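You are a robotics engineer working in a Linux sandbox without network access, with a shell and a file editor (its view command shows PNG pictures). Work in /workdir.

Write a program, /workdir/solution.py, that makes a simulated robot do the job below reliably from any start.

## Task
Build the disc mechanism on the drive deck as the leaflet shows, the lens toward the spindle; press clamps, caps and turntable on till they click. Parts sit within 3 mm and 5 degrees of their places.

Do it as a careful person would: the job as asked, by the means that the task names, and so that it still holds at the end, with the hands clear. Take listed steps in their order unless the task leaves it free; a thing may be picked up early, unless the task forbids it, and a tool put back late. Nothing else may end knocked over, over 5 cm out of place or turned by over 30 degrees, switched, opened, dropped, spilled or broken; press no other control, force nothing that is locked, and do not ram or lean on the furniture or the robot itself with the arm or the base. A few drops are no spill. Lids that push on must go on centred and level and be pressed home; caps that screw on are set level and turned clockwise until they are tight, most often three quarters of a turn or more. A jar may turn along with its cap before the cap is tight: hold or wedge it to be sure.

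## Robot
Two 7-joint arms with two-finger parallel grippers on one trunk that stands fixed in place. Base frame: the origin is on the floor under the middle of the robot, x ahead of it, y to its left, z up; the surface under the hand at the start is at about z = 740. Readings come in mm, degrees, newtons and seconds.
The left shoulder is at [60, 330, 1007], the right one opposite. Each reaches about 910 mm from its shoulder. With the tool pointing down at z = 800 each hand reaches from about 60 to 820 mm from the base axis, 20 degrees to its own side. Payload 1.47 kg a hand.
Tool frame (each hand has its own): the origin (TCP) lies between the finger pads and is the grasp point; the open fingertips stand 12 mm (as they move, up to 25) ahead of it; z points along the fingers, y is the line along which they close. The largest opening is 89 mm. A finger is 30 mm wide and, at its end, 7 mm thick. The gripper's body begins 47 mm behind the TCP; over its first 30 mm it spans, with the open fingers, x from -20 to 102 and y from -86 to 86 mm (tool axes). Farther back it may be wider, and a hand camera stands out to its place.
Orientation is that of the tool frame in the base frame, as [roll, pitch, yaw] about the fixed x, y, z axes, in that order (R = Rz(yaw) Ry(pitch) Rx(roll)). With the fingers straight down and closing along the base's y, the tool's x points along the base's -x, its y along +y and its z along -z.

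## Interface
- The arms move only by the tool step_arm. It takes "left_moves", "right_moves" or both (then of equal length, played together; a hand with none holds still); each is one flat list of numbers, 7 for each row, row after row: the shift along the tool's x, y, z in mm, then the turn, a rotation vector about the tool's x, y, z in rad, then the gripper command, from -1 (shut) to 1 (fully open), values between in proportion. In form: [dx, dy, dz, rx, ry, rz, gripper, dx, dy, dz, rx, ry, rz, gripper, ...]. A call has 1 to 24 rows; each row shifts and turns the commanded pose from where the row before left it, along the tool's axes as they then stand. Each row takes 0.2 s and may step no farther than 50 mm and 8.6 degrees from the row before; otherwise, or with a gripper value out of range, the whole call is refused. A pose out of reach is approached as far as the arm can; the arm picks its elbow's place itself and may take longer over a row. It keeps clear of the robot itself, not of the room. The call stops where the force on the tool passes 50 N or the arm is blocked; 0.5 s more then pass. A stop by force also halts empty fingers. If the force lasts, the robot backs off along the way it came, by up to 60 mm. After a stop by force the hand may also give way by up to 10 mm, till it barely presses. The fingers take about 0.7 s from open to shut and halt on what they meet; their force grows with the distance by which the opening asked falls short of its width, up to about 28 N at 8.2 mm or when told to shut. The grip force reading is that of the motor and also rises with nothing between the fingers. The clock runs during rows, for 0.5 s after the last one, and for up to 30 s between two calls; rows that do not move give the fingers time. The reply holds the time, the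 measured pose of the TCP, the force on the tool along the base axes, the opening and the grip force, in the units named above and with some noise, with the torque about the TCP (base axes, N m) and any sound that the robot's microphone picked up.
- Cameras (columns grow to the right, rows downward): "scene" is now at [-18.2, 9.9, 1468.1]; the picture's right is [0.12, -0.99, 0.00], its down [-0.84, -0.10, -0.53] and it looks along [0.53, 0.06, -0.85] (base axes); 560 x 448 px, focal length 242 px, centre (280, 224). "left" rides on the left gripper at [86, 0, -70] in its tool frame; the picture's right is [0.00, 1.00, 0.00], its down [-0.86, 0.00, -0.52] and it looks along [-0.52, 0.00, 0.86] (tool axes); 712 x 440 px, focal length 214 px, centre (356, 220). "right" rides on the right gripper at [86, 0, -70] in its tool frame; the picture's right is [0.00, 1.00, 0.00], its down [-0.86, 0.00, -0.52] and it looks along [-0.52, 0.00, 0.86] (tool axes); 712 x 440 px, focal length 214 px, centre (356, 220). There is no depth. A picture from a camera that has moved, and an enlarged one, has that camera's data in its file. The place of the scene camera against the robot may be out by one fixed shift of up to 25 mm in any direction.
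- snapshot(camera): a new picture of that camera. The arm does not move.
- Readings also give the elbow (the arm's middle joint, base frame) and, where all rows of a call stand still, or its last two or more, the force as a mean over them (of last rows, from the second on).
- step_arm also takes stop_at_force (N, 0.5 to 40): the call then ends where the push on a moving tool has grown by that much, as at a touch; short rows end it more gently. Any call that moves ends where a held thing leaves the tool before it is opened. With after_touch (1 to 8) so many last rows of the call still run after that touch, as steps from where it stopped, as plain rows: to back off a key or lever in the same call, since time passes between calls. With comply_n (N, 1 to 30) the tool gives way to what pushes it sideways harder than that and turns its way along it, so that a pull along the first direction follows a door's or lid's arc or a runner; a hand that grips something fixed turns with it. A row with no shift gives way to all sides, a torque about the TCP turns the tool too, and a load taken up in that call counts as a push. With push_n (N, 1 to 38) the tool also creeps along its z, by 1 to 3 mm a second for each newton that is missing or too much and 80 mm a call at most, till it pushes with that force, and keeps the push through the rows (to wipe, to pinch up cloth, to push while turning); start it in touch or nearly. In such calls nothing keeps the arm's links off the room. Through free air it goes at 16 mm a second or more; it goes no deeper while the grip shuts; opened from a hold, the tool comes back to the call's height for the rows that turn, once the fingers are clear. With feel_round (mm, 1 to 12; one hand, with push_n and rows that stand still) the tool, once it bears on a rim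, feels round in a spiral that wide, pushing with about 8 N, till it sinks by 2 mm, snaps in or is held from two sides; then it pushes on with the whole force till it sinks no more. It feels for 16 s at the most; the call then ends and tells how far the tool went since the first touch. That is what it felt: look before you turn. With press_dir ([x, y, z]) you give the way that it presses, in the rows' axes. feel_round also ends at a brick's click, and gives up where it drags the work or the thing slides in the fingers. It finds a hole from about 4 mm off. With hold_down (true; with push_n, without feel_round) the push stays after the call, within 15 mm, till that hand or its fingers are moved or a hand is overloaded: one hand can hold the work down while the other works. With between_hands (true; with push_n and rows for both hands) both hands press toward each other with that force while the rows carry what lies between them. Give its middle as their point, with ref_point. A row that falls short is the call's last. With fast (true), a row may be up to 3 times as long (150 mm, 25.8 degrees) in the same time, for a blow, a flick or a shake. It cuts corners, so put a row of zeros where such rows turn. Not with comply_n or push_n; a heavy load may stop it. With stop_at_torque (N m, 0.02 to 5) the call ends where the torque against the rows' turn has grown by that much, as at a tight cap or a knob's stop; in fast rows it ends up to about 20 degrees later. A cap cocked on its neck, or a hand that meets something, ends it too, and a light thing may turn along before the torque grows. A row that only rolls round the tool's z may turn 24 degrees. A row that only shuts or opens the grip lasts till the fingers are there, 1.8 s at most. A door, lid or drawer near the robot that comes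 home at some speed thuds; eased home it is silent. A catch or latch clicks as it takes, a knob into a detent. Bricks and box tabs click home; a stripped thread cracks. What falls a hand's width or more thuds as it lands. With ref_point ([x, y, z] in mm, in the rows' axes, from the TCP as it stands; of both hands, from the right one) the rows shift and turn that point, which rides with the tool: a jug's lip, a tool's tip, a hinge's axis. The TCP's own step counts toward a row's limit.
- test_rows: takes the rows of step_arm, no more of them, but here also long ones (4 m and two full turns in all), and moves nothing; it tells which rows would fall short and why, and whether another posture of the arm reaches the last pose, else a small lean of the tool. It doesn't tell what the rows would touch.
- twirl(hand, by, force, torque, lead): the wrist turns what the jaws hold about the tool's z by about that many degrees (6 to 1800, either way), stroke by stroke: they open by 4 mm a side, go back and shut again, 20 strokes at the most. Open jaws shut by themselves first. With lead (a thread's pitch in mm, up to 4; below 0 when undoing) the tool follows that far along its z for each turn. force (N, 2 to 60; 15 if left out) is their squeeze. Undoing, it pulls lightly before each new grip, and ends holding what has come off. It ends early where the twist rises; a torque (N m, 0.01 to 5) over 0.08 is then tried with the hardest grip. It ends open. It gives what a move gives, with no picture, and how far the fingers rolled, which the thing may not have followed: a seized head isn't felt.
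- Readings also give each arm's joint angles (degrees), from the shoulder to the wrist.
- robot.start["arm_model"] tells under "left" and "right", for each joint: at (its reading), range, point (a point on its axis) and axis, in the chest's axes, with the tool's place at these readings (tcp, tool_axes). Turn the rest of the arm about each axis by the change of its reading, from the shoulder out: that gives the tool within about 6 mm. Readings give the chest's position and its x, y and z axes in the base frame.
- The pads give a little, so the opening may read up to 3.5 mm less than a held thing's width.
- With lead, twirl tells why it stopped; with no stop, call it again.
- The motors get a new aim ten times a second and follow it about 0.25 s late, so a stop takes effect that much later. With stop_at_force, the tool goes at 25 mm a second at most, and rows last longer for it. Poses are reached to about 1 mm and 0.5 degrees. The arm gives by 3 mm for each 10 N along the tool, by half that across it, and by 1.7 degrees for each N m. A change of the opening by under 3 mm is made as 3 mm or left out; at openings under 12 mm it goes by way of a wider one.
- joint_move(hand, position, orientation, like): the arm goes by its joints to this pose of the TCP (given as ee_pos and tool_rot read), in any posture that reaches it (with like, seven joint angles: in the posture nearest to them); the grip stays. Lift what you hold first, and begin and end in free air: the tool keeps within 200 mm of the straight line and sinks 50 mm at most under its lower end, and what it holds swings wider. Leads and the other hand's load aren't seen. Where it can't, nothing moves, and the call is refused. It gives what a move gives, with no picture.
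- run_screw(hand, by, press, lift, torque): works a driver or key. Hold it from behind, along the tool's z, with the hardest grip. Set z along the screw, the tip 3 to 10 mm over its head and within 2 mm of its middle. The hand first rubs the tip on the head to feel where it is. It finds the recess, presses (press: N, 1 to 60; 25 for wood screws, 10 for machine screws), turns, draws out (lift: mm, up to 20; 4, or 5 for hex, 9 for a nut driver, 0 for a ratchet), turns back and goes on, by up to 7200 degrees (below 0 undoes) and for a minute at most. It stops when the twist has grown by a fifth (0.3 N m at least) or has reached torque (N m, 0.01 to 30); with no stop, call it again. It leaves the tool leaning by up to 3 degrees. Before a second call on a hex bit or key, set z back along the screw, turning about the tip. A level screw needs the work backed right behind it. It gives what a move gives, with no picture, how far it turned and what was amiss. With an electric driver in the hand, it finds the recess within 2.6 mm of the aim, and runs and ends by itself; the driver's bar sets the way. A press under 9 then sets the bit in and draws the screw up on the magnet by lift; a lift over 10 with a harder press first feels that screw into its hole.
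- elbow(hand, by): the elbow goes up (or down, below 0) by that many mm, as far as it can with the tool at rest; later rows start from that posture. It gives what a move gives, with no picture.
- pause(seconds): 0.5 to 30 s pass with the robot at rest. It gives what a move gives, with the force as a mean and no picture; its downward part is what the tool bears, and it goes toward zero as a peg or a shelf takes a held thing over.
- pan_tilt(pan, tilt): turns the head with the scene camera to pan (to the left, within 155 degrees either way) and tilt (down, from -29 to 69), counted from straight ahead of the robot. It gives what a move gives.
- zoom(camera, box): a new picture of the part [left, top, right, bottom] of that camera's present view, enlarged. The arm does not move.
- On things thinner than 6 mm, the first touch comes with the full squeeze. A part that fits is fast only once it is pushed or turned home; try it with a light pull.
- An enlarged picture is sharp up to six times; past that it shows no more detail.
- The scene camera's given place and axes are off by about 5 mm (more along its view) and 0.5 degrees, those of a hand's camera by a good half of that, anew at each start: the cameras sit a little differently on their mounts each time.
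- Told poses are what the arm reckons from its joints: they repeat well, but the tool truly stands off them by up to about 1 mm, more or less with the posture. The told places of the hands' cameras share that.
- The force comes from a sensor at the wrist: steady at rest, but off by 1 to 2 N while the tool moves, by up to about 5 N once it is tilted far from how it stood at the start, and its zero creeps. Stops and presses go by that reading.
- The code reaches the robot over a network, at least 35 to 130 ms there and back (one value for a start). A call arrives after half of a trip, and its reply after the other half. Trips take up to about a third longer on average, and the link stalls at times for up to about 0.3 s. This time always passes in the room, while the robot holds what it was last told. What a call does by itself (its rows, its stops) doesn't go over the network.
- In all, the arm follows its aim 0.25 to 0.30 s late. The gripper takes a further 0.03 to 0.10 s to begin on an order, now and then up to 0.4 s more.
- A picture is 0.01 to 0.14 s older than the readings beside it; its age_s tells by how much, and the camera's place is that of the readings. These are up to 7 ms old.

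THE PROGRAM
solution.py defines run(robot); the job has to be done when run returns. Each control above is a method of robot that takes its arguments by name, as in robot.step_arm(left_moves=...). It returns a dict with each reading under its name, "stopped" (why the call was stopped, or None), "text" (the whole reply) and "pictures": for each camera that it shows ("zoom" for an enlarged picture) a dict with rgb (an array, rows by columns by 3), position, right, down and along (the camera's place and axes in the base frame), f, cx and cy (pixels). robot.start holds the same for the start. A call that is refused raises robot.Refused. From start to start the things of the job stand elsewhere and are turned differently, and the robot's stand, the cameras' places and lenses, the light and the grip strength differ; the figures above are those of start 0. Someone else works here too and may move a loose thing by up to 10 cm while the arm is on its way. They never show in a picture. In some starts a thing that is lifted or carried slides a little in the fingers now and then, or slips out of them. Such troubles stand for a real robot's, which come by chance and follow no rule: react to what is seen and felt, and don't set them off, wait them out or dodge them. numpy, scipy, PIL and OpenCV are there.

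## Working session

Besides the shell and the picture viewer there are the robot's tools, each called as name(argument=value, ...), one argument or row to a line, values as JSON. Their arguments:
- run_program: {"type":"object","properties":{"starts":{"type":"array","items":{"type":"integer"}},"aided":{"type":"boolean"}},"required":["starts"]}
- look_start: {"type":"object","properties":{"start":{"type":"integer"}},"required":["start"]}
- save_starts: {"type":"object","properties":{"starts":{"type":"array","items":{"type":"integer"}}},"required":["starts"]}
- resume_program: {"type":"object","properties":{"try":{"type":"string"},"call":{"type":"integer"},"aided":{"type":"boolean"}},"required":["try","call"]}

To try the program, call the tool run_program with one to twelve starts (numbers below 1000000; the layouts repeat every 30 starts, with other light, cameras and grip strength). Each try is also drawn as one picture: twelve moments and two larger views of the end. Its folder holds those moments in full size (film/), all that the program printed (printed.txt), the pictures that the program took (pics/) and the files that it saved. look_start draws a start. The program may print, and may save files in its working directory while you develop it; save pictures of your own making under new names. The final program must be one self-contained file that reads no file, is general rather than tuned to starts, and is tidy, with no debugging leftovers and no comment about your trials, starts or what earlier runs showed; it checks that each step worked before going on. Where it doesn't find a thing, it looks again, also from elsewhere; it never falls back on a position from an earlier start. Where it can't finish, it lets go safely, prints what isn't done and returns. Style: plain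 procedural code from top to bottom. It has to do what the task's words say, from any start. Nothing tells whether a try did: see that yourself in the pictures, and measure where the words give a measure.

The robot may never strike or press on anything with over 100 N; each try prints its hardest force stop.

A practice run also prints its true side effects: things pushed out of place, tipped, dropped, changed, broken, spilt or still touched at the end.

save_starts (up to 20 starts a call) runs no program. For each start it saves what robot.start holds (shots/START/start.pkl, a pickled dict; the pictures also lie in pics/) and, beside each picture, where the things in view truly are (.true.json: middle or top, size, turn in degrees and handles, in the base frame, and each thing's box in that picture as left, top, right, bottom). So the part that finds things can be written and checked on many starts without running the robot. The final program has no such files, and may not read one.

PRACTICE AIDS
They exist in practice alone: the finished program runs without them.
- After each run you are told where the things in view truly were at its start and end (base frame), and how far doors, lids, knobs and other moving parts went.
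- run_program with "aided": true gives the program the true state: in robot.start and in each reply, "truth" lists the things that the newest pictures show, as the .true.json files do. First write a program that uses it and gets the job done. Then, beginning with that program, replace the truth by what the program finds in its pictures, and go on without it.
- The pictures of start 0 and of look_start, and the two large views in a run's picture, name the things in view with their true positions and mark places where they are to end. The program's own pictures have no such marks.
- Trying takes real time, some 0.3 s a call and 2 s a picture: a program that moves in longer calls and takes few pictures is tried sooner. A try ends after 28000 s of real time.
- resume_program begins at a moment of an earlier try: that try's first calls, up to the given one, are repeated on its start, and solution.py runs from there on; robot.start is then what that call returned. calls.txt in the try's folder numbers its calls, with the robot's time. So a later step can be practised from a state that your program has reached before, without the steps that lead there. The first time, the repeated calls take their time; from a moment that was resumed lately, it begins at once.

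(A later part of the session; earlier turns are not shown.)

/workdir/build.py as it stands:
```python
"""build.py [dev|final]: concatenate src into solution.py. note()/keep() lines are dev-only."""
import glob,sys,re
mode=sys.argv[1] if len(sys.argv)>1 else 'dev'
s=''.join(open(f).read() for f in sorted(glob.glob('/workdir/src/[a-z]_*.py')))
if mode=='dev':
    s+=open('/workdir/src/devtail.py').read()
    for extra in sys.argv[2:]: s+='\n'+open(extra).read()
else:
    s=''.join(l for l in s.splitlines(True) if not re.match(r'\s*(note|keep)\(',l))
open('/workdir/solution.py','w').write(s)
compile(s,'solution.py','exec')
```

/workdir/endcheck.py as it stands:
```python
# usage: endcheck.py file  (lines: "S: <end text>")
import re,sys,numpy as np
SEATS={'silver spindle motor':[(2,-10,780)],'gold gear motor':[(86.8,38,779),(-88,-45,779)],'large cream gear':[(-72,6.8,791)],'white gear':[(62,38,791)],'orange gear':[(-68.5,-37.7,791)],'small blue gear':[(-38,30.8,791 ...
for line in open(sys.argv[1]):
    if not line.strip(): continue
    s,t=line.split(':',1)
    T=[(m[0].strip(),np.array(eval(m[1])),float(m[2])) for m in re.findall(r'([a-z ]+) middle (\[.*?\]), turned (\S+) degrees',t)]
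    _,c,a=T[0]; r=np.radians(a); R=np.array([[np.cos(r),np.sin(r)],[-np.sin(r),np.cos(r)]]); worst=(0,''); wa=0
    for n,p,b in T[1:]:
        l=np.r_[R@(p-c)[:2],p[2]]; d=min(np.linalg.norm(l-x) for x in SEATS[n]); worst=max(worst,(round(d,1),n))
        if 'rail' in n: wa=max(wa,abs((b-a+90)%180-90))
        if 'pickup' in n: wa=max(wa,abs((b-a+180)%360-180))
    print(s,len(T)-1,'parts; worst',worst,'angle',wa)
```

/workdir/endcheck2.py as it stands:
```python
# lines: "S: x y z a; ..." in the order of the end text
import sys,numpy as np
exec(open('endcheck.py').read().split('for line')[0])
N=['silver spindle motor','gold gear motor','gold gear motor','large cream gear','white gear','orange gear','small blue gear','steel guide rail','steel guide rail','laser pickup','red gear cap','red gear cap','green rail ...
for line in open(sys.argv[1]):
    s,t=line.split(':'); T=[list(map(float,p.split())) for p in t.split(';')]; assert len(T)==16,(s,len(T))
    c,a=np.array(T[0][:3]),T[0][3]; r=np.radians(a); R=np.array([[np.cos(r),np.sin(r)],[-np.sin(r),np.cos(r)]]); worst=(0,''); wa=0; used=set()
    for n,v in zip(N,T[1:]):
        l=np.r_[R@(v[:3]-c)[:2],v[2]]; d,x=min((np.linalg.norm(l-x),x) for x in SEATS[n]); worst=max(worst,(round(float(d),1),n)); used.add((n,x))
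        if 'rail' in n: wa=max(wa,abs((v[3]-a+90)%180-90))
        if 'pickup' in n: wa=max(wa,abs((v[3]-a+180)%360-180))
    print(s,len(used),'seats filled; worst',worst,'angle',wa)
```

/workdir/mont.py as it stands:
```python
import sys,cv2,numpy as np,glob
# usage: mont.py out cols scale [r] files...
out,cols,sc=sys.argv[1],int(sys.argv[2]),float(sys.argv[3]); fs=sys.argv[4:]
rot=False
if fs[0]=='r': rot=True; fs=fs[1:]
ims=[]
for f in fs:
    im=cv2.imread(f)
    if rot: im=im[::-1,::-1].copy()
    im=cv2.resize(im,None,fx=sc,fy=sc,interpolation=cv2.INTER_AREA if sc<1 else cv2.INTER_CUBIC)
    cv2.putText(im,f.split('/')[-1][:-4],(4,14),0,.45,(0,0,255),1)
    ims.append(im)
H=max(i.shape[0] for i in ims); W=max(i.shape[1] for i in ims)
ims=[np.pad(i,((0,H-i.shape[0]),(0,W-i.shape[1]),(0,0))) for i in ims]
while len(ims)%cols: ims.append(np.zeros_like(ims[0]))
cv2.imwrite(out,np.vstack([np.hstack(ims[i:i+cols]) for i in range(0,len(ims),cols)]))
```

run_program(
  starts=[200,201,202,203,204,205,206,207,208,209],
)

```text
start 200: the program ran to its end; ended at 1119 s after 837 calls; force stops 0; side effects: none; picture: runs/070_start200/film.png
truly, at the start (base frame, mm): drive deck middle [517.0, 28.0, 777.0], turned -88.0 degrees; silver spindle motor middle [388.0, -99.0, 760.0], turned -53.0 degrees; gold gear motor middle [452.0, -265.0, 759.0], turned -141.0 degrees; gold gear motor middle [332.0, -273.0, 755.0], turned -120.0 degrees; large cream gear middle [460.0, 405.0, 755.0], turned -108.0 degrees; white gear middle [386.0, 293.0, 755.0], turned 171.0 degrees; orange gear middle [574.0, 335.0, 755.0], turned -165.0 degrees; small blue gear middle [370.0, 409.0, 754.0], turned -117.0 degrees; steel guide rail middle [495.0,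 -135.0, 750.0], turned 108.0 degrees; steel guide rail middle [639.0, -46.0, 750.0], turned -43.0 degrees; laser pickup middle [504.0, -332.0, 757.0], turned 142.0 degrees; red gear cap middle [524.0, 372.0, 754.0], turned -123.0 degrees; red gear cap middle [523.0, 326.0, 754.0], turned -45.0 degrees; green rail clamp middle [395.0, -353.0, 752.0], turned -47.0 degrees; green rail clamp middle [323.0, -206.0, 747.0], turned -127.0 degrees; black turntable middle [526.0, 268.0, 755.0], turned -61.0 degrees
truly, at the end (base frame, mm): drive deck middle [517.0, 28.0, 777.0], turned -88.0 degrees; silver spindle motor middle [507.0, 25.0, 780.0], turned -80.0 degrees; gold gear motor middle [470.0, 115.0, 779.0], turned -65.0 degrees; gold gear motor middle [558.0, -58.0, 779.0], turned 131.0 degrees; large cream gear middle [522.0, 100.0, 791.0], turned -151.0 degrees; white gear middle [557.0, -33.0, 791.0], turned 98.0 degrees; orange gear middle [477.0, 95.0, 791.0], turned 123.0 degrees; small blue gear middle [547.0, 67.0, 791.0], turned 129.0 degrees; steel guide rail middle [489.0, -37.0, 780.0], turned 91.0 degrees; steel guide rail middle [529.0, -36.0, 780.0], turned -88.0 degrees; laser pickup middle [509.0, -37.0, 783.0], turned -89.0 degrees; red gear cap middle [557.0, -33.0, 805.0], turned -165.0 degrees; red gear cap middle [522.0, 100.0, 805.0], turned -73.0 degrees; green rail clamp middle [510.0, -71.0, 789.0], turned 92.0 degrees; green rail clamp middle [508.0, -3.0, 789.0], turned 92.0 degrees; black turntable middle [507.0, 25.0, 791.0], turned -119.0 degrees
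The mechanism is built.

start 201: the program ran to its end; ended at 1004 s after 797 calls; force stops 1, the hardest at 56 N; side effects: none; picture: runs/070_start201/film.png
truly, at the start (base frame, mm): drive deck middle [521.0, -37.0, 777.0], turned -99.0 degrees; silver spindle motor middle [374.0, -412.0, 756.0], turned 91.0 degrees; gold gear motor middle [489.0, -426.0, 755.0], turned -43.0 degrees; gold gear motor middle [344.0, -141.0, 759.0], turned 40.0 degrees; large cream gear middle [397.0, 230.0, 755.0], turned 148.0 degrees; white gear middle [518.0, 227.0, 755.0], turned 102.0 degrees; orange gear middle [585.0, 282.0, 755.0], turned -85.0 degrees; small blue gear middle [453.0, 343.0, 755.0], turned 44.0 degrees; steel guide rail middle [422.0, -165.0, 750.0], turned 175.0 degrees; steel guide rail middle [540.0, -307.0, 750.0], turned -117.0 degrees; laser pickup middle [439.0, -316.0, 757.0], turned -89.0 degrees; red gear cap middle [573.0, 180.0, 754.0], turned -56.0 degrees; red gear cap middle [407.0, 293.0, 754.0], turned 145.0 degrees; green rail clamp middle [322.0, -372.0, 752.0], turned -132.0 degrees; green rail clamp middle [322.0, -296.0, 752.0], turned 82.0 degrees; black turntable middle [333.0, 44.0, 751.0], turned 3.0 degrees
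truly, at the end (base frame, mm): drive deck middle [521.0, -37.0, 777.0], turned -99.0 degrees; silver spindle motor middle [511.0, -38.0, 780.0], turned -130.0 degrees; gold gear motor middle [545.0, -129.0, 779.0], turned -72.0 degrees; gold gear motor middle [490.0, 56.0, 779.0], turned 32.0 degrees; large cream gear middle [539.0, 32.0, 791.0], turned 125.0 degrees; white gear middle [549.0, -104.0, 791.0], turned 32.0 degrees; orange gear middle [494.0, 36.0, 791.0], turned -169.0 degrees; small blue gear middle [558.0, -5.0, 791.0], turned -9.0 degrees; steel guide rail middle [521.0, -102.0, 780.0], turned -99.0 degrees; steel guide rail middle [482.0, -96.0, 780.0], turned -99.0 degrees; laser pickup middle [502.0, -99.0, 783.0], turned -98.0 degrees; red gear cap middle [549.0, -105.0, 805.0], turned -79.0 degrees; red gear cap middle [539.0, 33.0, 805.0], turned 108.0 degrees; green rail clamp middle [496.0, -133.0, 789.0], turned 81.0 degrees; green rail clamp middle [507.0, -66.0, 789.0], turned -99.0 degrees; black turntable middle [511.0, -38.0, 791.0], turned 29.0 degrees
The mechanism is built.

start 202: the program ran to its end; ended at 1009 s after 778 calls; force stops 0; side effects: none; picture: runs/070_start202/film.png
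truly, at the start (base frame, mm): drive deck middle [492.0, 31.0, 777.0], turned -95.0 degrees; silver spindle motor middle [425.0, -202.0, 760.0], turned -38.0 degrees; gold gear motor middle [346.0, -320.0, 759.0], turned 136.0 degrees; gold gear motor middle [492.0, -343.0, 759.0], turned 35.0 degrees; large cream gear middle [509.0, 436.0, 752.0], turned 5.0 degrees; white gear middle [326.0, 224.0, 755.0], turned -127.0 degrees; orange gear middle [397.0, 288.0, 755.0], turned 164.0 degrees; small blue gear middle [359.0, 419.0, 755.0], turned -176.0 degrees; steel guide rail middle [488.0, -125.0, 750.0], turned 132.0 degrees; steel guide rail middle [547.0, -153.0, 750.0], turned -144.0 degrees; laser pickup middle [431.0, -269.0, 757.0], turned 118.0 degrees; red gear cap middle [533.0, 217.0, 754.0], turned -164.0 degrees; red gear cap middle [519.0, 355.0, 754.0], turned 28.0 degrees; green rail clamp middle [336.0, -56.0, 752.0], turned -134.0 degrees; green rail clamp middle [327.0, -151.0, 752.0], turned 73.0 degrees; black turntable middle [324.0, 374.0, 751.0], turned -35.0 degrees
truly, at the end (base frame, mm): drive deck middle [491.0, 30.0, 777.0], turned -94.0 degrees; silver spindle motor middle [481.0, 29.0, 780.0], turned 32.0 degrees; gold gear motor middle [453.0, 122.0, 779.0], turned -140.0 degrees; gold gear motor middle [523.0, -58.0, 779.0], turned 91.0 degrees; large cream gear middle [503.0, 102.0, 791.0], turned -59.0 degrees; white gear middle [525.0, -34.0, 791.0], turned 168.0 degrees; orange gear middle [458.0, 102.0, 791.0], turned 84.0 degrees; small blue gear middle [525.0, 66.0, 791.0], turned 119.0 degrees; steel guide rail middle [497.0, -34.0, 780.0], turned -94.0 degrees; steel guide rail middle [457.0, -31.0, 780.0],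 turned -94.0 degrees; laser pickup middle [477.0, -32.0, 783.0], turned -94.0 degrees; red gear cap middle [503.0, 102.0, 805.0], turned 177.0 degrees; red gear cap middle [525.0, -34.0, 805.0], turned -6.0 degrees; green rail clamp middle [474.0, -67.0, 789.0], turned -94.0 degrees; green rail clamp middle [479.0, 1.0, 789.0], turned -94.0 degrees; black turntable middle [481.0, 29.0, 791.0], turned -110.0 degrees
The mechanism is built.

start 203: the program ran to its end; ended at 1154 s after 860 calls; force stops 0; side effects: none; picture: runs/070_start203/film.png
truly, at the start (base frame, mm): drive deck middle [522.0, -54.0, 777.0], turned -101.0 degrees; silver spindle motor middle [443.0, -357.0, 760.0], turned -163.0 degrees; gold gear motor middle [460.0, -251.0, 759.0], turned -66.0 degrees; gold gear motor middle [402.0, -211.0, 759.0], turned 107.0 degrees; large cream gear middle [531.0, 346.0, 753.0], turned 136.0 degrees; white gear middle [591.0, 135.0, 755.0], turned -54.0 degrees; orange gear middle [632.0, 275.0, 755.0], turned 11.0 degrees; small blue gear middle [385.0, 170.0, 755.0], turned 172.0 degrees; steel guide rail middle [388.0, -395.0, 750.0], turned -74.0 degrees; steel guide rail middle [558.0, -320.0, 750.0], turned -16.0 degrees; laser pickup middle [490.0, -442.0, 755.0], turned 167.0 degrees; red gear cap middle [575.0, 257.0, 754.0], turned 1.0 degrees; red gear cap middle [464.0, 326.0, 754.0], turned 26.0 degrees; green rail clamp middle [345.0, -174.0, 752.0], turned -6.0 degrees; green rail clamp middle [348.0, 45.0, 751.0], turned 169.0 degrees; black turntable middle [348.0, -109.0, 755.0], turned 134.0 degrees
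truly, at the end (base frame, mm): drive deck middle [522.0, -54.0, 777.0], turned -101.0 degrees; silver spindle motor middle [511.0, -54.0, 780.0], turned 138.0 degrees; gold gear motor middle [542.0, -147.0, 779.0], turned -32.0 degrees; gold gear motor middle [495.0, 41.0, 779.0], turned 95.0 degrees; large cream gear middle [542.0, 15.0, 791.0], turned 94.0 degrees; white gear middle [547.0, -122.0, 791.0], turned -124.0 degrees; orange gear middle [498.0, 21.0, 791.0], turned -75.0 degrees; small blue gear middle [560.0, -23.0, 791.0], turned 146.0 degrees; steel guide rail middle [480.0, -111.0, 780.0], turned -101.0 degrees; steel guide rail middle [519.0, -119.0, 780.0], turned 78.0 degrees; laser pickup middle [500.0, -115.0, 783.0], turned -101.0 degrees; red gear cap middle [543.0, 15.0, 805.0], turned -10.0 degrees; red gear cap middle [547.0, -122.0, 805.0], turned -17.0 degrees; green rail clamp middle [506.0, -81.0, 789.0], turned -102.0 degrees; green rail clamp middle [493.0, -148.0, 789.0], turned 78.0 degrees; black turntable middle [511.0, -54.0, 791.0], turned 109.0 degrees
The spindle motor slipped out of the fingers; looking for it.
The spindle motor slipped out of the fingers; looking for it.
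The mechanism is built.

start 204: the program ran to its end; ended at 898 s after 737 calls; force stops 0; side effects: none; picture: runs/070_start204/film.png
truly, at the start (base frame, mm): drive deck middle [560.0, -107.0, 777.0], turned 113.0 degrees; silver spindle motor middle [381.0, -341.0, 760.0], turned 13.0 degrees; gold gear motor middle [497.0, -333.0, 759.0], turned 3.0 degrees; gold gear motor middle [400.0, -253.0, 759.0], turned -173.0 degrees; large cream gear middle [437.0, 230.0, 755.0], turned 32.0 degrees; white gear middle [448.0, 138.0, 755.0], turned 96.0 degrees; orange gear middle [535.0, 304.0, 747.0], turned 80.0 degrees; small blue gear middle [516.0, 136.0, 755.0], turned -40.0 degrees; steel guide rail middle [382.0, -411.0, 750.0], turned -65.0 degrees; steel guide rail middle [612.0, -295.0, 750.0], turned -38.0 degrees; laser pickup middle [518.0, -395.0, 757.0], turned -68.0 degrees; red gear cap middle [444.0, 335.0, 746.0], turned -41.0 degrees; red gear cap middle [523.0, 180.0, 754.0], turned -14.0 degrees; green rail clamp middle [379.0, -302.0, 752.0], turned 85.0 degrees; green rail clamp middle [386.0, -475.0, 752.0], turned 85.0 degrees; black turntable middle [649.0, 176.0, 755.0], turned 71.0 degrees
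truly, at the end (base frame, mm): drive deck middle [560.0, -108.0, 777.0], turned 113.0 degrees; silver spindle motor middle [569.0, -101.0, 780.0], turned 125.0 degrees; gold gear motor middle [637.0, -171.0, 779.0], turned -33.0 degrees; gold gear motor middle [491.0, -43.0, 779.0], turned -105.0 degrees; large cream gear middle [583.0, -177.0, 791.0], turned -4.0 degrees; white gear middle [501.0, -65.0, 791.0], turned 74.0 degrees; orange gear middle [622.0, -155.0, 791.0], turned 43.0 degrees; small blue gear middle [547.0, -155.0, 791.0], turned -47.0 degrees; steel guide rail middle [526.0, -52.0, 780.0], turned -67.0 degrees; steel guide rail middle [563.0, -37.0, 780.0], turned -67.0 degrees; laser pickup middle [545.0, -45.0, 783.0], turned 113.0 degrees; red gear cap middle [501.0, -66.0, 805.0], turned -78.0 degrees; red gear cap middle [583.0, -176.0, 805.0], turned -37.0 degrees; green rail clamp middle [558.0, -76.0, 789.0], turned -67.0 degrees; green rail clamp middle [531.0, -14.0, 789.0], turned -67.0 degrees; black turntable middle [569.0, -101.0, 791.0], turned 33.0 degrees
The mechanism is built.

start 205: the program ran to its end; ended at 1053 s after 812 calls; force stops 0; side effects: none; picture: runs/070_start205/film.png
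truly, at the start (base frame, mm): drive deck middle [615.0, -54.0, 777.0], turned -88.0 degrees; silver spindle motor middle [530.0, -450.0, 756.0], turned -160.0 degrees; gold gear motor middle [471.0, -158.0, 759.0], turned -142.0 degrees; gold gear motor middle [607.0, -195.0, 759.0], turned -128.0 degrees; large cream gear middle [581.0, 135.0, 755.0], turned -7.0 degrees; white gear middle [641.0, 261.0, 755.0], turned 102.0 degrees; orange gear middle [567.0, 355.0, 747.0], turned -93.0 degrees; small blue gear middle [436.0, 365.0, 747.0], turned 124.0 degrees; steel guide rail middle [596.0, -292.0, 750.0], turned -60.0 degrees; steel guide rail middle [730.0, -357.0, 750.0], turned 143.0 degrees; laser pickup middle [530.0, -327.0, 757.0], turned -29.0 degrees; red gear cap middle [478.0, 199.0, 754.0], turned -88.0 degrees; red gear cap middle [528.0, 305.0, 754.0], turned 87.0 degrees; green rail clamp middle [663.0, -315.0, 752.0], turned -162.0 degrees; green rail clamp middle [454.0, -350.0, 752.0], turned 150.0 degrees; black turntable middle [412.0, 189.0, 752.0], turned -127.0 degrees
truly, at the end (base frame, mm): drive deck middle [615.0, -53.0, 777.0], turned -87.0 degrees; silver spindle motor middle [605.0, -56.0, 780.0], turned -30.0 degrees; gold gear motor middle [566.0, 32.0, 779.0], turned -155.0 degrees; gold gear motor middle [657.0, -139.0, 779.0], turned -141.0 degrees; large cream gear middle [618.0, 19.0, 791.0], turned -19.0 degrees; white gear middle [656.0, -114.0, 791.0], turned 115.0 degrees; orange gear middle [574.0, 13.0, 791.0], turned -167.0 degrees; small blue gear middle [644.0, -14.0, 791.0], turned 80.0 degrees; steel guide rail middle [628.0, -117.0, 780.0], turned -88.0 degrees; steel guide rail middle [588.0, -118.0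, 780.0], turned 93.0 degrees; laser pickup middle [608.0, -118.0, 783.0], turned -87.0 degrees; red gear cap middle [619.0, 19.0, 805.0], turned -103.0 degrees; red gear cap middle [656.0, -114.0, 805.0], turned 44.0 degrees; green rail clamp middle [606.0, -84.0, 789.0], turned -88.0 degrees; green rail clamp middle [610.0, -152.0, 789.0], turned -88.0 degrees; black turntable middle [605.0, -56.0, 791.0], turned -141.0 degrees
The white gear slipped out of the fingers; looking for it.
The mechanism is built.

start 206: the program ran to its end; ended at 1028 s after 790 calls; force stops 0; side effects: none; picture: runs/070_start206/film.png
truly, at the start (base frame, mm): drive deck middle [605.0, 42.0, 777.0], turned 172.0 degrees; silver spindle motor middle [540.0, -117.0, 760.0], turned 146.0 degrees; gold gear motor middle [650.0, -210.0, 759.0], turned 117.0 degrees; gold gear motor middle [647.0, -341.0, 755.0], turned -176.0 degrees; large cream gear middle [431.0, 277.0, 755.0], turned 177.0 degrees; white gear middle [370.0, 367.0, 755.0], turned 103.0 degrees; orange gear middle [524.0, 254.0, 755.0], turned 90.0 degrees; small blue gear middle [625.0, 407.0, 755.0], turned 39.0 degrees; steel guide rail middle [682.0, -90.0, 750.0], turned 173.0 degrees; steel guide rail middle [731.0, -86.0, 750.0], turned -133.0 degrees; laser pickup middle [529.0, -276.0, 757.0], turned -20.0 degrees; red gear cap middle [489.0, 499.0, 746.0], turned -50.0 degrees; red gear cap middle [603.0, 354.0, 754.0], turned 107.0 degrees; green rail clamp middle [597.0, -103.0, 752.0], turned 112.0 degrees; green rail clamp middle [678.0, -282.0, 752.0], turned 5.0 degrees; black turntable middle [549.0, 338.0, 755.0], turned -20.0 degrees
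truly, at the end (base frame, mm): drive deck middle [606.0, 42.0, 777.0], turned 172.0 degrees; silver spindle motor middle [605.0, 52.0, 780.0], turned 108.0 degrees; gold gear motor middle [515.0, 16.0, 779.0], turned -157.0 degrees; large cream gear middle [676.0, 25.0, 791.0], turned 169.0 degrees; white gear middle [539.0, 12.0, 791.0], turned 20.0 degrees; orange gear middle [679.0, 70.0, 791.0], turned 113.0 degrees; small blue gear middle [639.0, 6.0, 791.0], turned 46.0 degrees; steel guide rail middle [547.0, 80.0, 780.0], turned 172.0 degrees; steel guide rail middle [541.0, 40.0, 780.0], turned -8.0 degrees; laser pickup middle [544.0, 61.0, 783.0], turned 172.0 degrees; red gear cap middle [539.0, 12.0, 805.0], turned -104.0 degrees; red gear cap middle [676.0, 25.0, 805.0], turned 85.0 degrees; green rail clamp middle [577.0, 56.0, 789.0], turned 172.0 degrees; green rail clamp middle [510.0, 65.0, 789.0], turned 173.0 degrees; black turntable middle [605.0, 52.0, 791.0], turned -43.0 degrees
The mechanism is built.

start 207: the program ran to its end; ended at 1022 s after 796 calls; force stops 0; side effects: none; picture: runs/070_start207/film.png
truly, at the start (base frame, mm): drive deck middle [639.0, 105.0, 777.0], turned 89.0 degrees; silver spindle motor middle [648.0, -222.0, 760.0], turned 46.0 degrees; gold gear motor middle [476.0, -69.0, 759.0], turned -142.0 degrees; gold gear motor middle [599.0, -239.0, 759.0], turned -107.0 degrees; large cream gear middle [535.0, 366.0, 755.0], turned 135.0 degrees; white gear middle [508.0, 540.0, 747.0], turned -130.0 degrees; orange gear middle [416.0, 271.0, 755.0], turned -19.0 degrees; small blue gear middle [352.0, 363.0, 755.0], turned 50.0 degrees; steel guide rail middle [469.0, -182.0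, 750.0], turned 104.0 degrees; steel guide rail middle [740.0, -125.0, 750.0], turned -27.0 degrees; laser pickup middle [581.0, -306.0, 754.0], turned 6.0 degrees; red gear cap middle [325.0, 404.0, 754.0], turned -13.0 degrees; red gear cap middle [414.0, 487.0, 746.0], turned -128.0 degrees; green rail clamp middle [582.0, -97.0, 752.0], turned -2.0 degrees; green rail clamp middle [509.0, -223.0, 752.0], turned 27.0 degrees; black turntable middle [357.0, 496.0, 747.0], turned -58.0 degrees
truly, at the end (base frame, mm): drive deck middle [639.0, 105.0, 777.0], turned 89.0 degrees; silver spindle motor middle [649.0, 107.0, 780.0], turned 120.0 degrees; gold gear motor middle [683.0, 16.0, 779.0], turned -159.0 degrees; gold gear motor middle [603.0, 192.0, 779.0], turned -63.0 degrees; large cream gear middle [632.0, 32.0, 791.0], turned 104.0 degrees; white gear middle [602.0, 167.0, 791.0], turned -160.0 degrees; orange gear middle [676.0, 36.0, 791.0], turned -80.0 degrees; small blue gear middle [608.0, 67.0, 791.0], turned 5.0 degrees; steel guide rail middle [670.0, 168.0, 780.0], turned 89.0 degrees; steel guide rail middle [630.0, 169.0, 780.0], turned -91.0 degrees; laser pickup middle [651.0, 168.0, 783.0], turned 89.0 degrees; red gear cap middle [632.0, 33.0, 805.0], turned -55.0 degrees; red gear cap middle [602.0, 167.0, 805.0], turned -174.0 degrees; green rail clamp middle [651.0, 202.0, 789.0], turned 89.0 degrees; green rail clamp middle [650.0, 134.0, 789.0], turned -91.0 degrees; black turntable middle [649.0, 107.0, 791.0], turned -151.0 degrees
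The mechanism is built.

start 208: the program ran to its end; ended at 950 s after 765 calls; force stops 0; side effects: none; picture: runs/070_start208/film.png
truly, at the start (base frame, mm): drive deck middle [557.0, -14.0, 777.0], turned -19.0 degrees; silver spindle motor middle [346.0, -296.0, 760.0], turned -99.0 degrees; gold gear motor middle [497.0, -161.0, 759.0], turned 149.0 degrees; gold gear motor middle [305.0, -255.0, 759.0], turned 65.0 degrees; large cream gear middle [670.0, 292.0, 755.0], turned 17.0 degrees; white gear middle [556.0, 189.0, 755.0], turned 156.0 degrees; orange gear middle [619.0, 216.0, 755.0], turned -103.0 degrees; small blue gear middle [533.0, 410.0, 747.0], turned 60.0 degrees; steel guide rail middle [526.0, -272.0, 750.0], turned -50.0 degrees; steel guide rail middle [606.0, -279.0, 750.0], turned 64.0 degrees; laser pickup middle [504.0, -351.0, 757.0], turned -7.0 degrees; red gear cap middle [480.0, 308.0, 754.0], turned -28.0 degrees; red gear cap middle [507.0, 258.0, 754.0], turned -69.0 degrees; green rail clamp middle [428.0, -262.0, 752.0], turned -19.0 degrees; green rail clamp middle [374.0, -104.0, 752.0], turned 170.0 degrees; black turntable middle [599.0, 383.0, 747.0], turned -107.0 degrees
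truly, at the end (base frame, mm): drive deck middle [557.0, -14.0, 777.0], turned -19.0 degrees; silver spindle motor middle [556.0, -24.0, 780.0], turned -60.0 degrees; gold gear motor middle [652.0, -7.0, 779.0], turned 145.0 degrees; gold gear motor middle [459.0, -27.0, 779.0], turned 105.0 degrees; large cream gear middle [492.0, 17.0, 791.0], turned -16.0 degrees; white gear middle [628.0, 1.0, 791.0], turned 136.0 degrees; orange gear middle [480.0, -27.0, 791.0], turned -93.0 degrees; small blue gear middle [532.0, 28.0, 791.0], turned 55.0 degrees; steel guide rail middle [621.0, -26.0, 780.0], turned -19.0 degrees; steel guide rail middle [608.0, -63.0, 780.0], turned 161.0 degrees; laser pickup middle [615.0, -44.0, 783.0], turned -20.0 degrees; red gear cap middle [492.0, 16.0, 805.0], turned -62.0 degrees; red gear cap middle [629.0, 1.0, 805.0], turned -88.0 degrees; green rail clamp middle [582.0, -33.0, 789.0], turned 160.0 degrees; green rail clamp middle [647.0, -56.0, 789.0], turned -19.0 degrees; black turntable middle [556.0, -24.0, 791.0], turned -140.0 degrees
The mechanism is built.

start 209: the program ran to its end; ended at 1108 s after 812 calls; force stops 0; side effects: none; picture: runs/070_start209/film.png
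truly, at the start (base frame, mm): drive deck middle [438.0, 28.0, 777.0], turned -82.0 degrees; silver spindle motor middle [442.0, -235.0, 760.0], turned 122.0 degrees; gold gear motor middle [554.0, -257.0, 759.0], turned -149.0 degrees; gold gear motor middle [492.0, -270.0, 759.0], turned -93.0 degrees; large cream gear middle [290.0, 336.0, 755.0], turned -89.0 degrees; white gear middle [497.0, 428.0, 755.0], turned -49.0 degrees; orange gear middle [401.0, 255.0, 755.0], turned -32.0 degrees; small blue gear middle [496.0, 314.0, 755.0], turned 69.0 degrees; steel guide rail middle [462.0, -139.0, 750.0], turned -21.0 degrees; steel guide rail middle [737.0, -237.0, 750.0], turned 103.0 degrees; laser pickup middle [536.0, -334.0, 757.0], turned 135.0 degrees; red gear cap middle [488.0, 354.0, 754.0], turned -148.0 degrees; red gear cap middle [407.0, 472.0, 746.0], turned -120.0 degrees; green rail clamp middle [608.0, -49.0, 752.0], turned -84.0 degrees; green rail clamp middle [582.0, -132.0, 752.0], turned 159.0 degrees; black turntable middle [523.0, 234.0, 755.0], turned -177.0 degrees
truly, at the end (base frame, mm): drive deck middle [438.0, 28.0, 777.0], turned -82.0 degrees; silver spindle motor middle [428.0, 24.0, 780.0], turned -155.0 degrees; gold gear motor middle [489.0, -52.0, 779.0], turned -96.0 degrees; gold gear motor middle [381.0, 108.0, 779.0], turned -8.0 degrees; large cream gear middle [435.0, 100.0, 791.0], turned -155.0 degrees; white gear middle [485.0, -28.0, 791.0], turned -132.0 degrees; orange gear middle [391.0, 90.0, 791.0], turned 21.0 degrees; small blue gear middle [463.0, 70.0, 791.0], turned 33.0 degrees; steel guide rail middle [418.0, -40.0, 780.0], turned 98.0 degrees; steel guide rail middle [457.0, -34.0, 780.0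], turned 98.0 degrees; laser pickup middle [437.0, -37.0, 783.0], turned -81.0 degrees; red gear cap middle [434.0, 100.0, 805.0], turned 174.0 degrees; red gear cap middle [485.0, -28.0, 805.0], turned 166.0 degrees; green rail clamp middle [433.0, -3.0, 789.0], turned 98.0 degrees; green rail clamp middle [443.0, -71.0, 789.0], turned 99.0 degrees; black turntable middle [428.0, 24.0, 791.0], turned 133.0 degrees
The mechanism is built.
```

```bash
cd /workdir; ls runs/070_start206/pics/*.png | tail -8; ls runs/070_start201/pics/*.png | wc -l; grep -v -E "^[0-9]+ [0-9.]+ s [a-z_]+$" runs/070_start201/calls.txt | head; python3 mont.py pics/m206.png 3 0.6 $(ls runs/070_start206/pics/*.png | tail -6)
cat > e070.txt <<'EOF'
200: 517 28 777 -88;507 25 780;470 115 779;558 -58 779;522 100 791;557 -33 791;477 95 791;547 67 791;489 -37 780 91;529 -36 780 -88;509 -37 783 -89;557 -33 805;522 100 805;510 -71 789 92;508 -3 789 92;507 25 791
201: 521 -37 777 -99;511 -38 780;545 -129 779;490 56 779;539 32 791;549 -104 791;494 36 791;558 -5 791;521 -102 780 -99;482 -96 780 -99;502 -99 783 -98;549 -105 805;539 33 805;496 -133 789 81;507 -66 789 -99;511 -38 791
202: 491 30 777 -94;481 29 780;453 122 779;523 -58 779;503 102 791;525 -34 791;458 102 791;525 66 791;497 -34 780 -94;457 -31 780 -94;477 -32 783 -94;503 102 805;525 -34 805;474 -67 789 -94;479 1 789 -94;481 29 791
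203: 522 -54 777 -101;511 -54 780;542 -147 779;495 41 779;542 15 791;547 -122 791;498 21 791;560 -23 791;480 -111 780 -101;519 -119 780 78;500 -115 783 -101;543 15 805;547 -122 805;506 -81 789 -102;493 -148 789 78;511 -54 791
204: 560 -108 777 113;569 -101 780;637 -171 779;491 -43 779;583 -177 791;501 -65 791;622 -155 791;547 -155 791;526 -52 780 -67;563 -37 780 -67;545 -45 783 113;501 -66 805;583 -176 805;558 -76 789 -67;531 -14 789 -67;569 -101 791
205: 615 -53 777 -87;605 -56 780;566 32 779;657 -139 779;618 19 791;656 -114 791;574 13 791;644 -14 791;628 -117 780 -88;588 -118 780 93;608 -118 783 -87;619 19 805;656 -114 805;606 -84 789 -88;610 -152 789 -88;605 -56 791
206: 606 42 777 172;605 52 780;515 16 779;515 16 779;676 25 791;539 12 791;679 70 791;639 6 791;547 80 780 172;541 40 780 -8;544 61 783 172;539 12 805;676 25 805;577 56 789 172;510 65 789 173;605 52 791
207: 639 105 777 89;649 107 780;683 16 779;603 192 779;632 32 791;602 167 791;676 36 791;608 67 791;670 168 780 89;630 169 780 -91;651 168 783 89;632 33 805;602 167 805;651 202 789 89;650 134 789 -91;649 107 791
208: 557 -14 777 -19;556 -24 780;652 -7 779;459 -27 779;492 17 791;628 1 791;480 -27 791;532 28 791;621 -26 780 -19;608 -63 780 161;615 -44 783 -20;492 16 805;629 1 805;582 -33 789 160;647 -56 789 -19;556 -24 791
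209: 438 28 777 -82;428 24 780;489 -52 779;381 108 779;435 100 791;485 -28 791;391 90 791;463 70 791;418 -40 780 98;457 -34 780 98;437 -37 783 -81;434 100 805;485 -28 805;433 -3 789 98;443 -71 789 99;428 24 791
EOF
python3 endcheck2.py e070.txt
```

```text
runs/070_start206/pics/784_zoom.png
runs/070_start206/pics/787_zoom.png
runs/070_start206/pics/791_zoom.png
runs/070_start206/pics/801_zoom.png
runs/070_start206/pics/802_zoom.png
runs/070_start206/pics/803_zoom.png
runs/070_start206/pics/841_zoom.png
runs/070_start206/pics/842_zoom.png
169
200 15 seats filled; worst (1.2, 'gold gear motor') angle 1.0
201 15 seats filled; worst (1.1, 'large cream gear') angle 1.0
202 15 seats filled; worst (1.3, 'gold gear motor') angle 0
203 15 seats filled; worst (0.9, 'gold gear motor') angle 1.0
204 15 seats filled; worst (1.5, 'red gear cap') angle 0
205 15 seats filled; worst (1.4, 'gold gear motor') angle 1.0
206 14 seats filled; worst (1.0, 'white gear') angle 1.0
207 15 seats filled; worst (1.5, 'large cream gear') angle 0
208 15 seats filled; worst (1.4, 'large cream gear') angle 1.0
209 15 seats filled; worst (1.5, 'gold gear motor') angle 1.0
```

View /workdir/pics/m206.png

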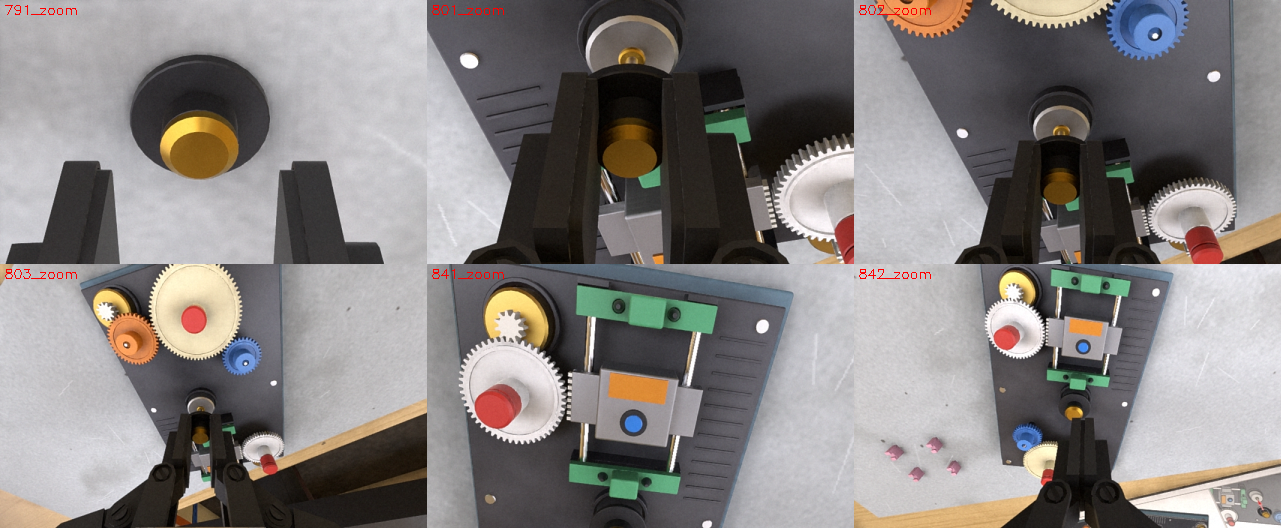

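```bash
cd /workdir; python3 build.py dev; awk '{printf "%s:%s:%s ", $1, $2, substr($4,1,1)}' runs/070_start201/calls.txt | cut -c1-1500
```

```text
1:1.1:p 2:1.1:s 3:1.2:s 4:1.2:s 5:7.4:j 6:12.7:j 7:13.7:p 8:13.8:s 9:13.8:s 10:24.8:j 11:29.9:j 12:31.0:p 13:31.1:z 14:33.7:z 15:33.8:z 16:36.7:j 17:37.7:p 18:37.8:z 19:38.3:z 20:38.4:z 21:42.0:j 22:43.0:p 23:43.0:z 24:43.5:z 25:43.6:z 26:46.5:j 27:47.6:p 28:47.6:z 29:48.1:z 30:48.2:z 31:49.4:s 32:52.0:j 33:53.5:j 34:58.8:j 35:59.8:p 36:59.9:z 37:62.4:z 38:62.5:z 39:65.3:j 40:66.4:p 41:66.5:z 42:67.0:z 43:67.0:z 44:70.6:j 45:71.6:p 46:71.7:z 47:72.2:z 48:72.2:z 49:75.1:j 50:76.2:p 51:76.2:z 52:76.7:z 53:76.8:z 54:78.7:s 55:83.4:j 56:85.0:s 57:85.8:s 58:86.5:s 59:87.3:s 60:88.3:s 61:89.0:s 62:89.8:s 63:90.6:s 64:91.4:s 65:92.4:s 66:93.9:s 67:98.3:j 68:99.3:p 69:99.4:z 70:99.5:z 71:100.9:j 72:101.9:p 73:102.0:z 74:102.0:z 75:103.9:j 76:105.0:p 77:105.0:z 78:105.1:z 79:106.3:j 80:107.3:p 81:107.4:z 82:107.4:z 83:109.1:s 84:111.7:j 85:114.0:j 86:117.0:j 87:118.7:s 88:119.5:s 89:120.3:s 90:121.0:s 91:121.8:s 92:122.6:s 93:123.4:s 94:124.2:s 95:125.0:s 96:126.1:s 97:127.7:s 98:131.3:j 99:132.3:p 100:132.4:z 101:132.5:z 102:134.3:j 103:135.4:p 104:135.4:z 105:135.5:z 106:136.9:j 107:137.9:p 108:137.9:z 109:138.0:z 110:170.5:j 111:171.5:p 112:171.6:z 113:173.6:s 114:174.6:p 115:174.7:z 116:176.8:s 117:178.6:j 118:179.7:p 119:179.7:z 120:180.5:s 121:181.3:s 122:182.1:s 123:182.8:s 124:185.0:s 125:186.2:s 126:187.4:s 127:188.8:s 128:190.1:s 129:192.3:j 130:194.5:s 131:195.5:p 132:195.6:z 133:195.9:z 134:196.0:z 135:197.0:s 136:197.8:s 137:198.6:s 138:199.4:s 139:201.2:s 140:210.7:s 141
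```

run_program(
  starts=[201],
  aided=true,
)

```text
start 201: the program ran to its end; ended at 967 s after 800 calls; force stops 0; side effects: none; picture: runs/071_start201/film.png
truly, at the start (base frame, mm): drive deck middle [521.0, -37.0, 777.0], turned -99.0 degrees; silver spindle motor middle [374.0, -412.0, 756.0], turned 91.0 degrees; gold gear motor middle [489.0, -426.0, 755.0], turned -43.0 degrees; gold gear motor middle [344.0, -141.0, 759.0], turned 40.0 degrees; large cream gear middle [397.0, 230.0, 755.0], turned 148.0 degrees; white gear middle [518.0, 227.0, 755.0], turned 102.0 degrees; orange gear middle [585.0, 282.0, 755.0], turned -85.0 degrees; small blue gear middle [453.0, 343.0, 755.0], turned 44.0 degrees; steel guide rail middle [422.0, -165.0, 750.0], turned 175.0 degrees; steel guide rail middle [540.0, -307.0, 750.0], turned -117.0 degrees; laser pickup middle [439.0, -316.0, 757.0], turned -89.0 degrees; red gear cap middle [573.0, 180.0, 754.0], turned -56.0 degrees; red gear cap middle [407.0, 293.0, 754.0], turned 145.0 degrees; green rail clamp middle [322.0, -372.0, 752.0], turned -132.0 degrees; green rail clamp middle [322.0, -296.0, 752.0], turned 82.0 degrees; black turntable middle [333.0, 44.0, 751.0], turned 3.0 degrees
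truly, at the end (base frame, mm): drive deck middle [521.0, -37.0, 777.0], turned -99.0 degrees; silver spindle motor middle [510.0, -38.0, 780.0], turned -129.0 degrees; gold gear motor middle [546.0, -129.0, 779.0], turned -72.0 degrees; gold gear motor middle [490.0, 57.0, 779.0], turned 108.0 degrees; large cream gear middle [539.0, 33.0, 791.0], turned 124.0 degrees; white gear middle [549.0, -104.0, 791.0], turned 33.0 degrees; orange gear middle [494.0, 36.0, 791.0], turned -169.0 degrees; small blue gear middle [557.0, -5.0, 791.0], turned -2.0 degrees; steel guide rail middle [521.0, -102.0, 780.0], turned 81.0 degrees; steel guide rail middle [481.0, -96.0, 780.0], turned -99.0 degrees; laser pickup middle [501.0, -99.0, 783.0], turned -98.0 degrees; red gear cap middle [549.0, -105.0, 805.0], turned -73.0 degrees; red gear cap middle [539.0, 33.0, 805.0], turned 108.0 degrees; green rail clamp middle [496.0, -133.0, 789.0], turned 81.0 degrees; green rail clamp middle [506.0, -66.0, 789.0], turned -98.0 degrees; black turntable middle [510.0, -38.0, 791.0], turned 6.0 degrees
The mechanism is built.
```

```bash
cd /workdir && cp v/final_069.py solution.py && python3 - <<'EOF'
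import difflib
def load(d):
    L=[l.split() for l in open(f'runs/{d}/calls.txt')]
    t=[0]+[float(x[1]) for x in L]
    return [x[3][:2] for x in L],[t[i+1]-t[i] for i in range(len(L))],t[1:]
a,da,ta=load('070_start201'); b,db,tb=load('071_start201')
for op,i1,i2,j1,j2 in difflib.SequenceMatcher(None,a,b,autojunk=False).get_opcodes():
    if op!='equal': 
        if i2-i1+j2-j1>2: print(op,i1+1,[(x,round(d,1)) for x,d in zip(a[i1:i2],da[i1:i2])][:30],'|',j1+1,j2-j1)
    else:
        for i,j in zip(range(i1,i2),range(j1,j2)):
            if abs(da[i]-db[j])>4: print(' dt',i+1,a[i],round(da[i],1),j+1,round(db[j],1))
EOF
grep -nE "pressed|STEP|felt|sag" runs/071_start201/log.txt | cut -c1-150
```

```text
insert 121 [] | 121 23
 dt 140 st 9.5 163 1.6
replace 149 [('jo', 2.4), ('jo', 3.8)] | 170 1
insert 162 [] | 182 3
delete 245 [('jo', 3.0), ('jo', 4.0), ('pa', 1.0), ('zo', 0.1), ('st', 1.1), ('pa', 1.1), ('zo', 0.0), ('jo', 6.1), ('st', 1.6), ('pa', 1.0), ('zo', 0.0), ('zo', 0.1), ('jo', 21.0), ('pa', 1.1), ('zo', 0.0), ('st', 1.2), ('pa', 1.0), ('zo', 0.1), ('st', 5.4), ('jo', 1.0), ('pa', 1.0), ('zo', 0.1), ('st', 0.8), ('st', 0.8), ('st', 1.6), ('st', 0.7), ('st', 3.0), ('st', 0.8), ('st', 0.7), ('st', 1.3)] | 268 0
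delete 294 [('st', 3.3), ('jo', 2.7), ('jo', 3.5)] | 282 0
insert 407 [] | 390 3
insert 437 [] | 423 3
delete 520 [('st', 2.9), ('st', 1.6), ('st', 1.5)] | 507 0
insert 605 [] | 586 19
 dt 605 jo 1.9 605 6.9
delete 648 [('st', 1.2), ('st', 1.4), ('st', 1.3)] | 648 0
insert 676 [] | 673 3
delete 730 [('st', 0.8), ('st', 1.6), ('st', 1.4), ('st', 1.9)] | 730 0
insert 752 [] | 747 3
insert 792 [] | 792 3
9:97/c64/k1 sag right 0.05 6.30
10:127/c95/k5 sag left -0.15 6.10
97:287/c167/k19 STEP gear motor True
109:338/c206/k26 STEP gear motor True
121:394/c244/k33 STEP spindle motor True
133:450/c281/k38 STEP rail True
146:508/c316/k43 STEP rail True
172:608/c373/k50 pressed 18 811.95 [-4.00 3.40 14.10] True
173:613/c376/k50 STEP clamp True
194:704/c438/k57 felt [0.05 0.45 -0.17 | -0.28 -0.16 -0.28]
195:707/c440/k57 STEP clamp True
207:757/c475/k64 STEP pickup True
221:809/c509/k71 STEP cream gear True
235:858/c544/k78 STEP orange gear True
249:913/c578/k85 STEP white gear True
275:984/c631/k94 STEP blue gear True
298:1055/c667/k99 pressed 18 826.45 [-2.60 1.50 18.10] False
308:1091/c686/k99 pressed 44 835.15 [-5.60 2.50 19.90] True
309:1095/c688/k99 STEP cap True
334:1172/c726/k104 pressed 18 830.75 [-1.20 0.40 16.60] True
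335:1179/c729/k104 STEP cap True
359:1254/c770/k109 pressed 18 813.75 [-0.90 0.50 18.10] False
372:1301/c792/k109 pressed 44 821.95 [-4.40 3.60 27.20] True
373:1307/c794/k109 STEP turntable True
```

```bash
cd /workdir && sed -n 215,300p runs/070_start201/calls.txt | awk '{printf "%s:%s:%s ", $1, $2, substr($4,1,1)}'; echo; cat > solution.py <<'EOF'
def run(robot):
    print([l for l in robot.start['text'].splitlines() if 'stop' in l], robot.start.get('stopped'))
EOF
python3 mont.py pics/m201.png 6 0.3 $(ls runs/070_start201/pics/*.png | awk -F'[/_]' '$5+0>=215 && $5+0<=310')
```

```text
215:307.8:s 216:309.9:s 217:311.1:s 218:312.5:s 219:313.5:p 220:313.6:z 221:313.6:z 222:317.5:j 223:318.6:p 224:318.6:z 225:320.6:s 226:321.6:p 227:321.7:z 228:325.2:s 229:326.4:j 230:327.8:s 231:328.8:p 232:328.9:z 233:329.7:s 234:330.4:s 235:331.2:s 236:332.0:s 237:334.2:s 238:335.0:s 239:336.1:s 240:338.8:s 241:340.4:s 242:341.8:s 243:343.8:s 244:345.9:j 245:348.9:j 246:352.9:j 247:353.9:p 248:354.0:z 249:355.1:s 250:356.2:p 251:356.2:z 252:362.3:j 253:363.9:s 254:364.9:p 255:364.9:z 256:365.0:z 257:386.0:j 258:387.1:p 259:387.1:z 260:388.3:s 261:389.3:p 262:389.4:z 263:394.8:s 264:395.8:j 265:396.8:p 266:396.9:z 267:397.7:s 268:398.5:s 269:400.1:s 270:400.8:s 271:403.8:s 272:404.6:s 273:405.3:s 274:406.6:s 275:408.2:s 276:409.2:s 277:410.6:s 278:411.9:s 279:414.0:j 280:415.7:s 281:416.7:p 282:416.8:z 283:416.9:z 284:418.3:s 285:419.1:s 286:419.9:s 287:420.6:s 288:422.6:s 289:423.8:s 290:425.2:s 291:426.2:p 292:426.3:z 293:426.3:z 294:429.6:s 295:432.3:j 296:435.8:j 297:437.7:j 298:438.7:p 299:438.7:z 300:440.1:s 
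```

resume_program(
  try="070_start201",
  call=300,
)

```text
start 201: the program ran to its end; ended at 440 s after 0 calls; force stops 1, the hardest at 56 N; side effects: none; picture: runs/072_start201/film.png
truly, at the start (base frame, mm): drive deck middle [521.0, -37.0, 777.0], turned -99.0 degrees; silver spindle motor middle [374.0, -412.0, 756.0], turned 91.0 degrees; gold gear motor middle [489.0, -426.0, 755.0], turned -43.0 degrees; gold gear motor middle [344.0, -141.0, 759.0], turned 40.0 degrees; large cream gear middle [397.0, 230.0, 755.0], turned 148.0 degrees; white gear middle [518.0, 227.0, 755.0], turned 102.0 degrees; orange gear middle [585.0, 282.0, 755.0], turned -85.0 degrees; small blue gear middle [453.0, 343.0, 755.0], turned 44.0 degrees; steel guide rail middle [422.0, -165.0, 750.0], turned 175.0 degrees; steel guide rail middle [540.0, -307.0, 750.0], turned -117.0 degrees; laser pickup middle [439.0, -316.0, 757.0], turned -89.0 degrees; red gear cap middle [573.0, 180.0, 754.0], turned -56.0 degrees; red gear cap middle [407.0, 293.0, 754.0], turned 145.0 degrees; green rail clamp middle [322.0, -372.0, 752.0], turned -132.0 degrees; green rail clamp middle [322.0, -296.0, 752.0], turned 82.0 degrees; black turntable middle [333.0, 44.0, 751.0], turned 3.0 degrees
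truly, at the end (base frame, mm): drive deck middle [521.0, -37.0, 777.0], turned -99.0 degrees; silver spindle motor middle [511.0, -37.0, 780.0], turned -131.0 degrees; gold gear motor middle [545.0, -129.0, 779.0], turned -72.0 degrees; gold gear motor middle [490.0, 57.0, 779.0], turned 32.0 degrees; large cream gear middle [397.0, 230.0, 755.0], turned 148.0 degrees; white gear middle [518.0, 227.0, 755.0], turned 102.0 degrees; orange gear middle [585.0, 282.0, 755.0], turned -85.0 degrees; small blue gear middle [453.0, 343.0, 755.0], turned 44.0 degrees; steel guide rail middle [521.0, -102.0, 780.0], turned -99.0 degrees; steel guide rail middle [541.0, -307.0, 750.0], turned -117.0 degrees; laser pickup middle [439.0, -316.0, 757.0], turned -89.0 degrees; red gear cap middle [573.0, 180.0, 754.0], turned -56.0 degrees; red gear cap middle [407.0, 293.0, 754.0], turned 145.0 degrees; green rail clamp middle [322.0, -372.0, 752.0], turned -132.0 degrees; green rail clamp middle [322.0, -296.0, 752.0], turned 82.0 degrees; black turntable middle [333.0, 44.0, 751.0], turned 3.0 degrees
['stops so far: 1, the hardest at 56 N'] None
```

View /workdir/pics/m201.png

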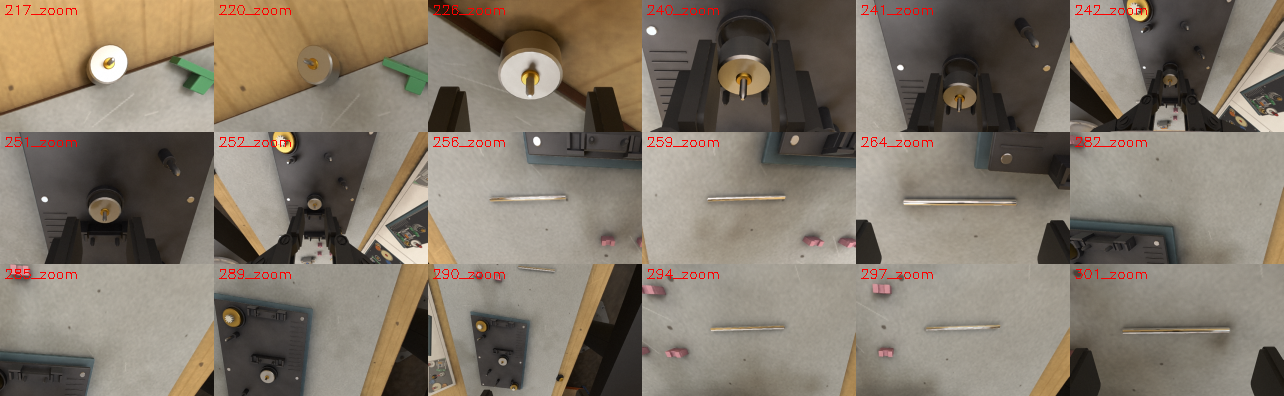

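```bash
cd /workdir; cat > solution.py <<'EOF'
def run(robot):
    print([l for l in robot.start['text'].splitlines() if 'stop' in l or 'gap' in l or 'force' in l or 'ee_pos' in l], robot.start.get('stopped'))
EOF
```

```text
(no output)
```

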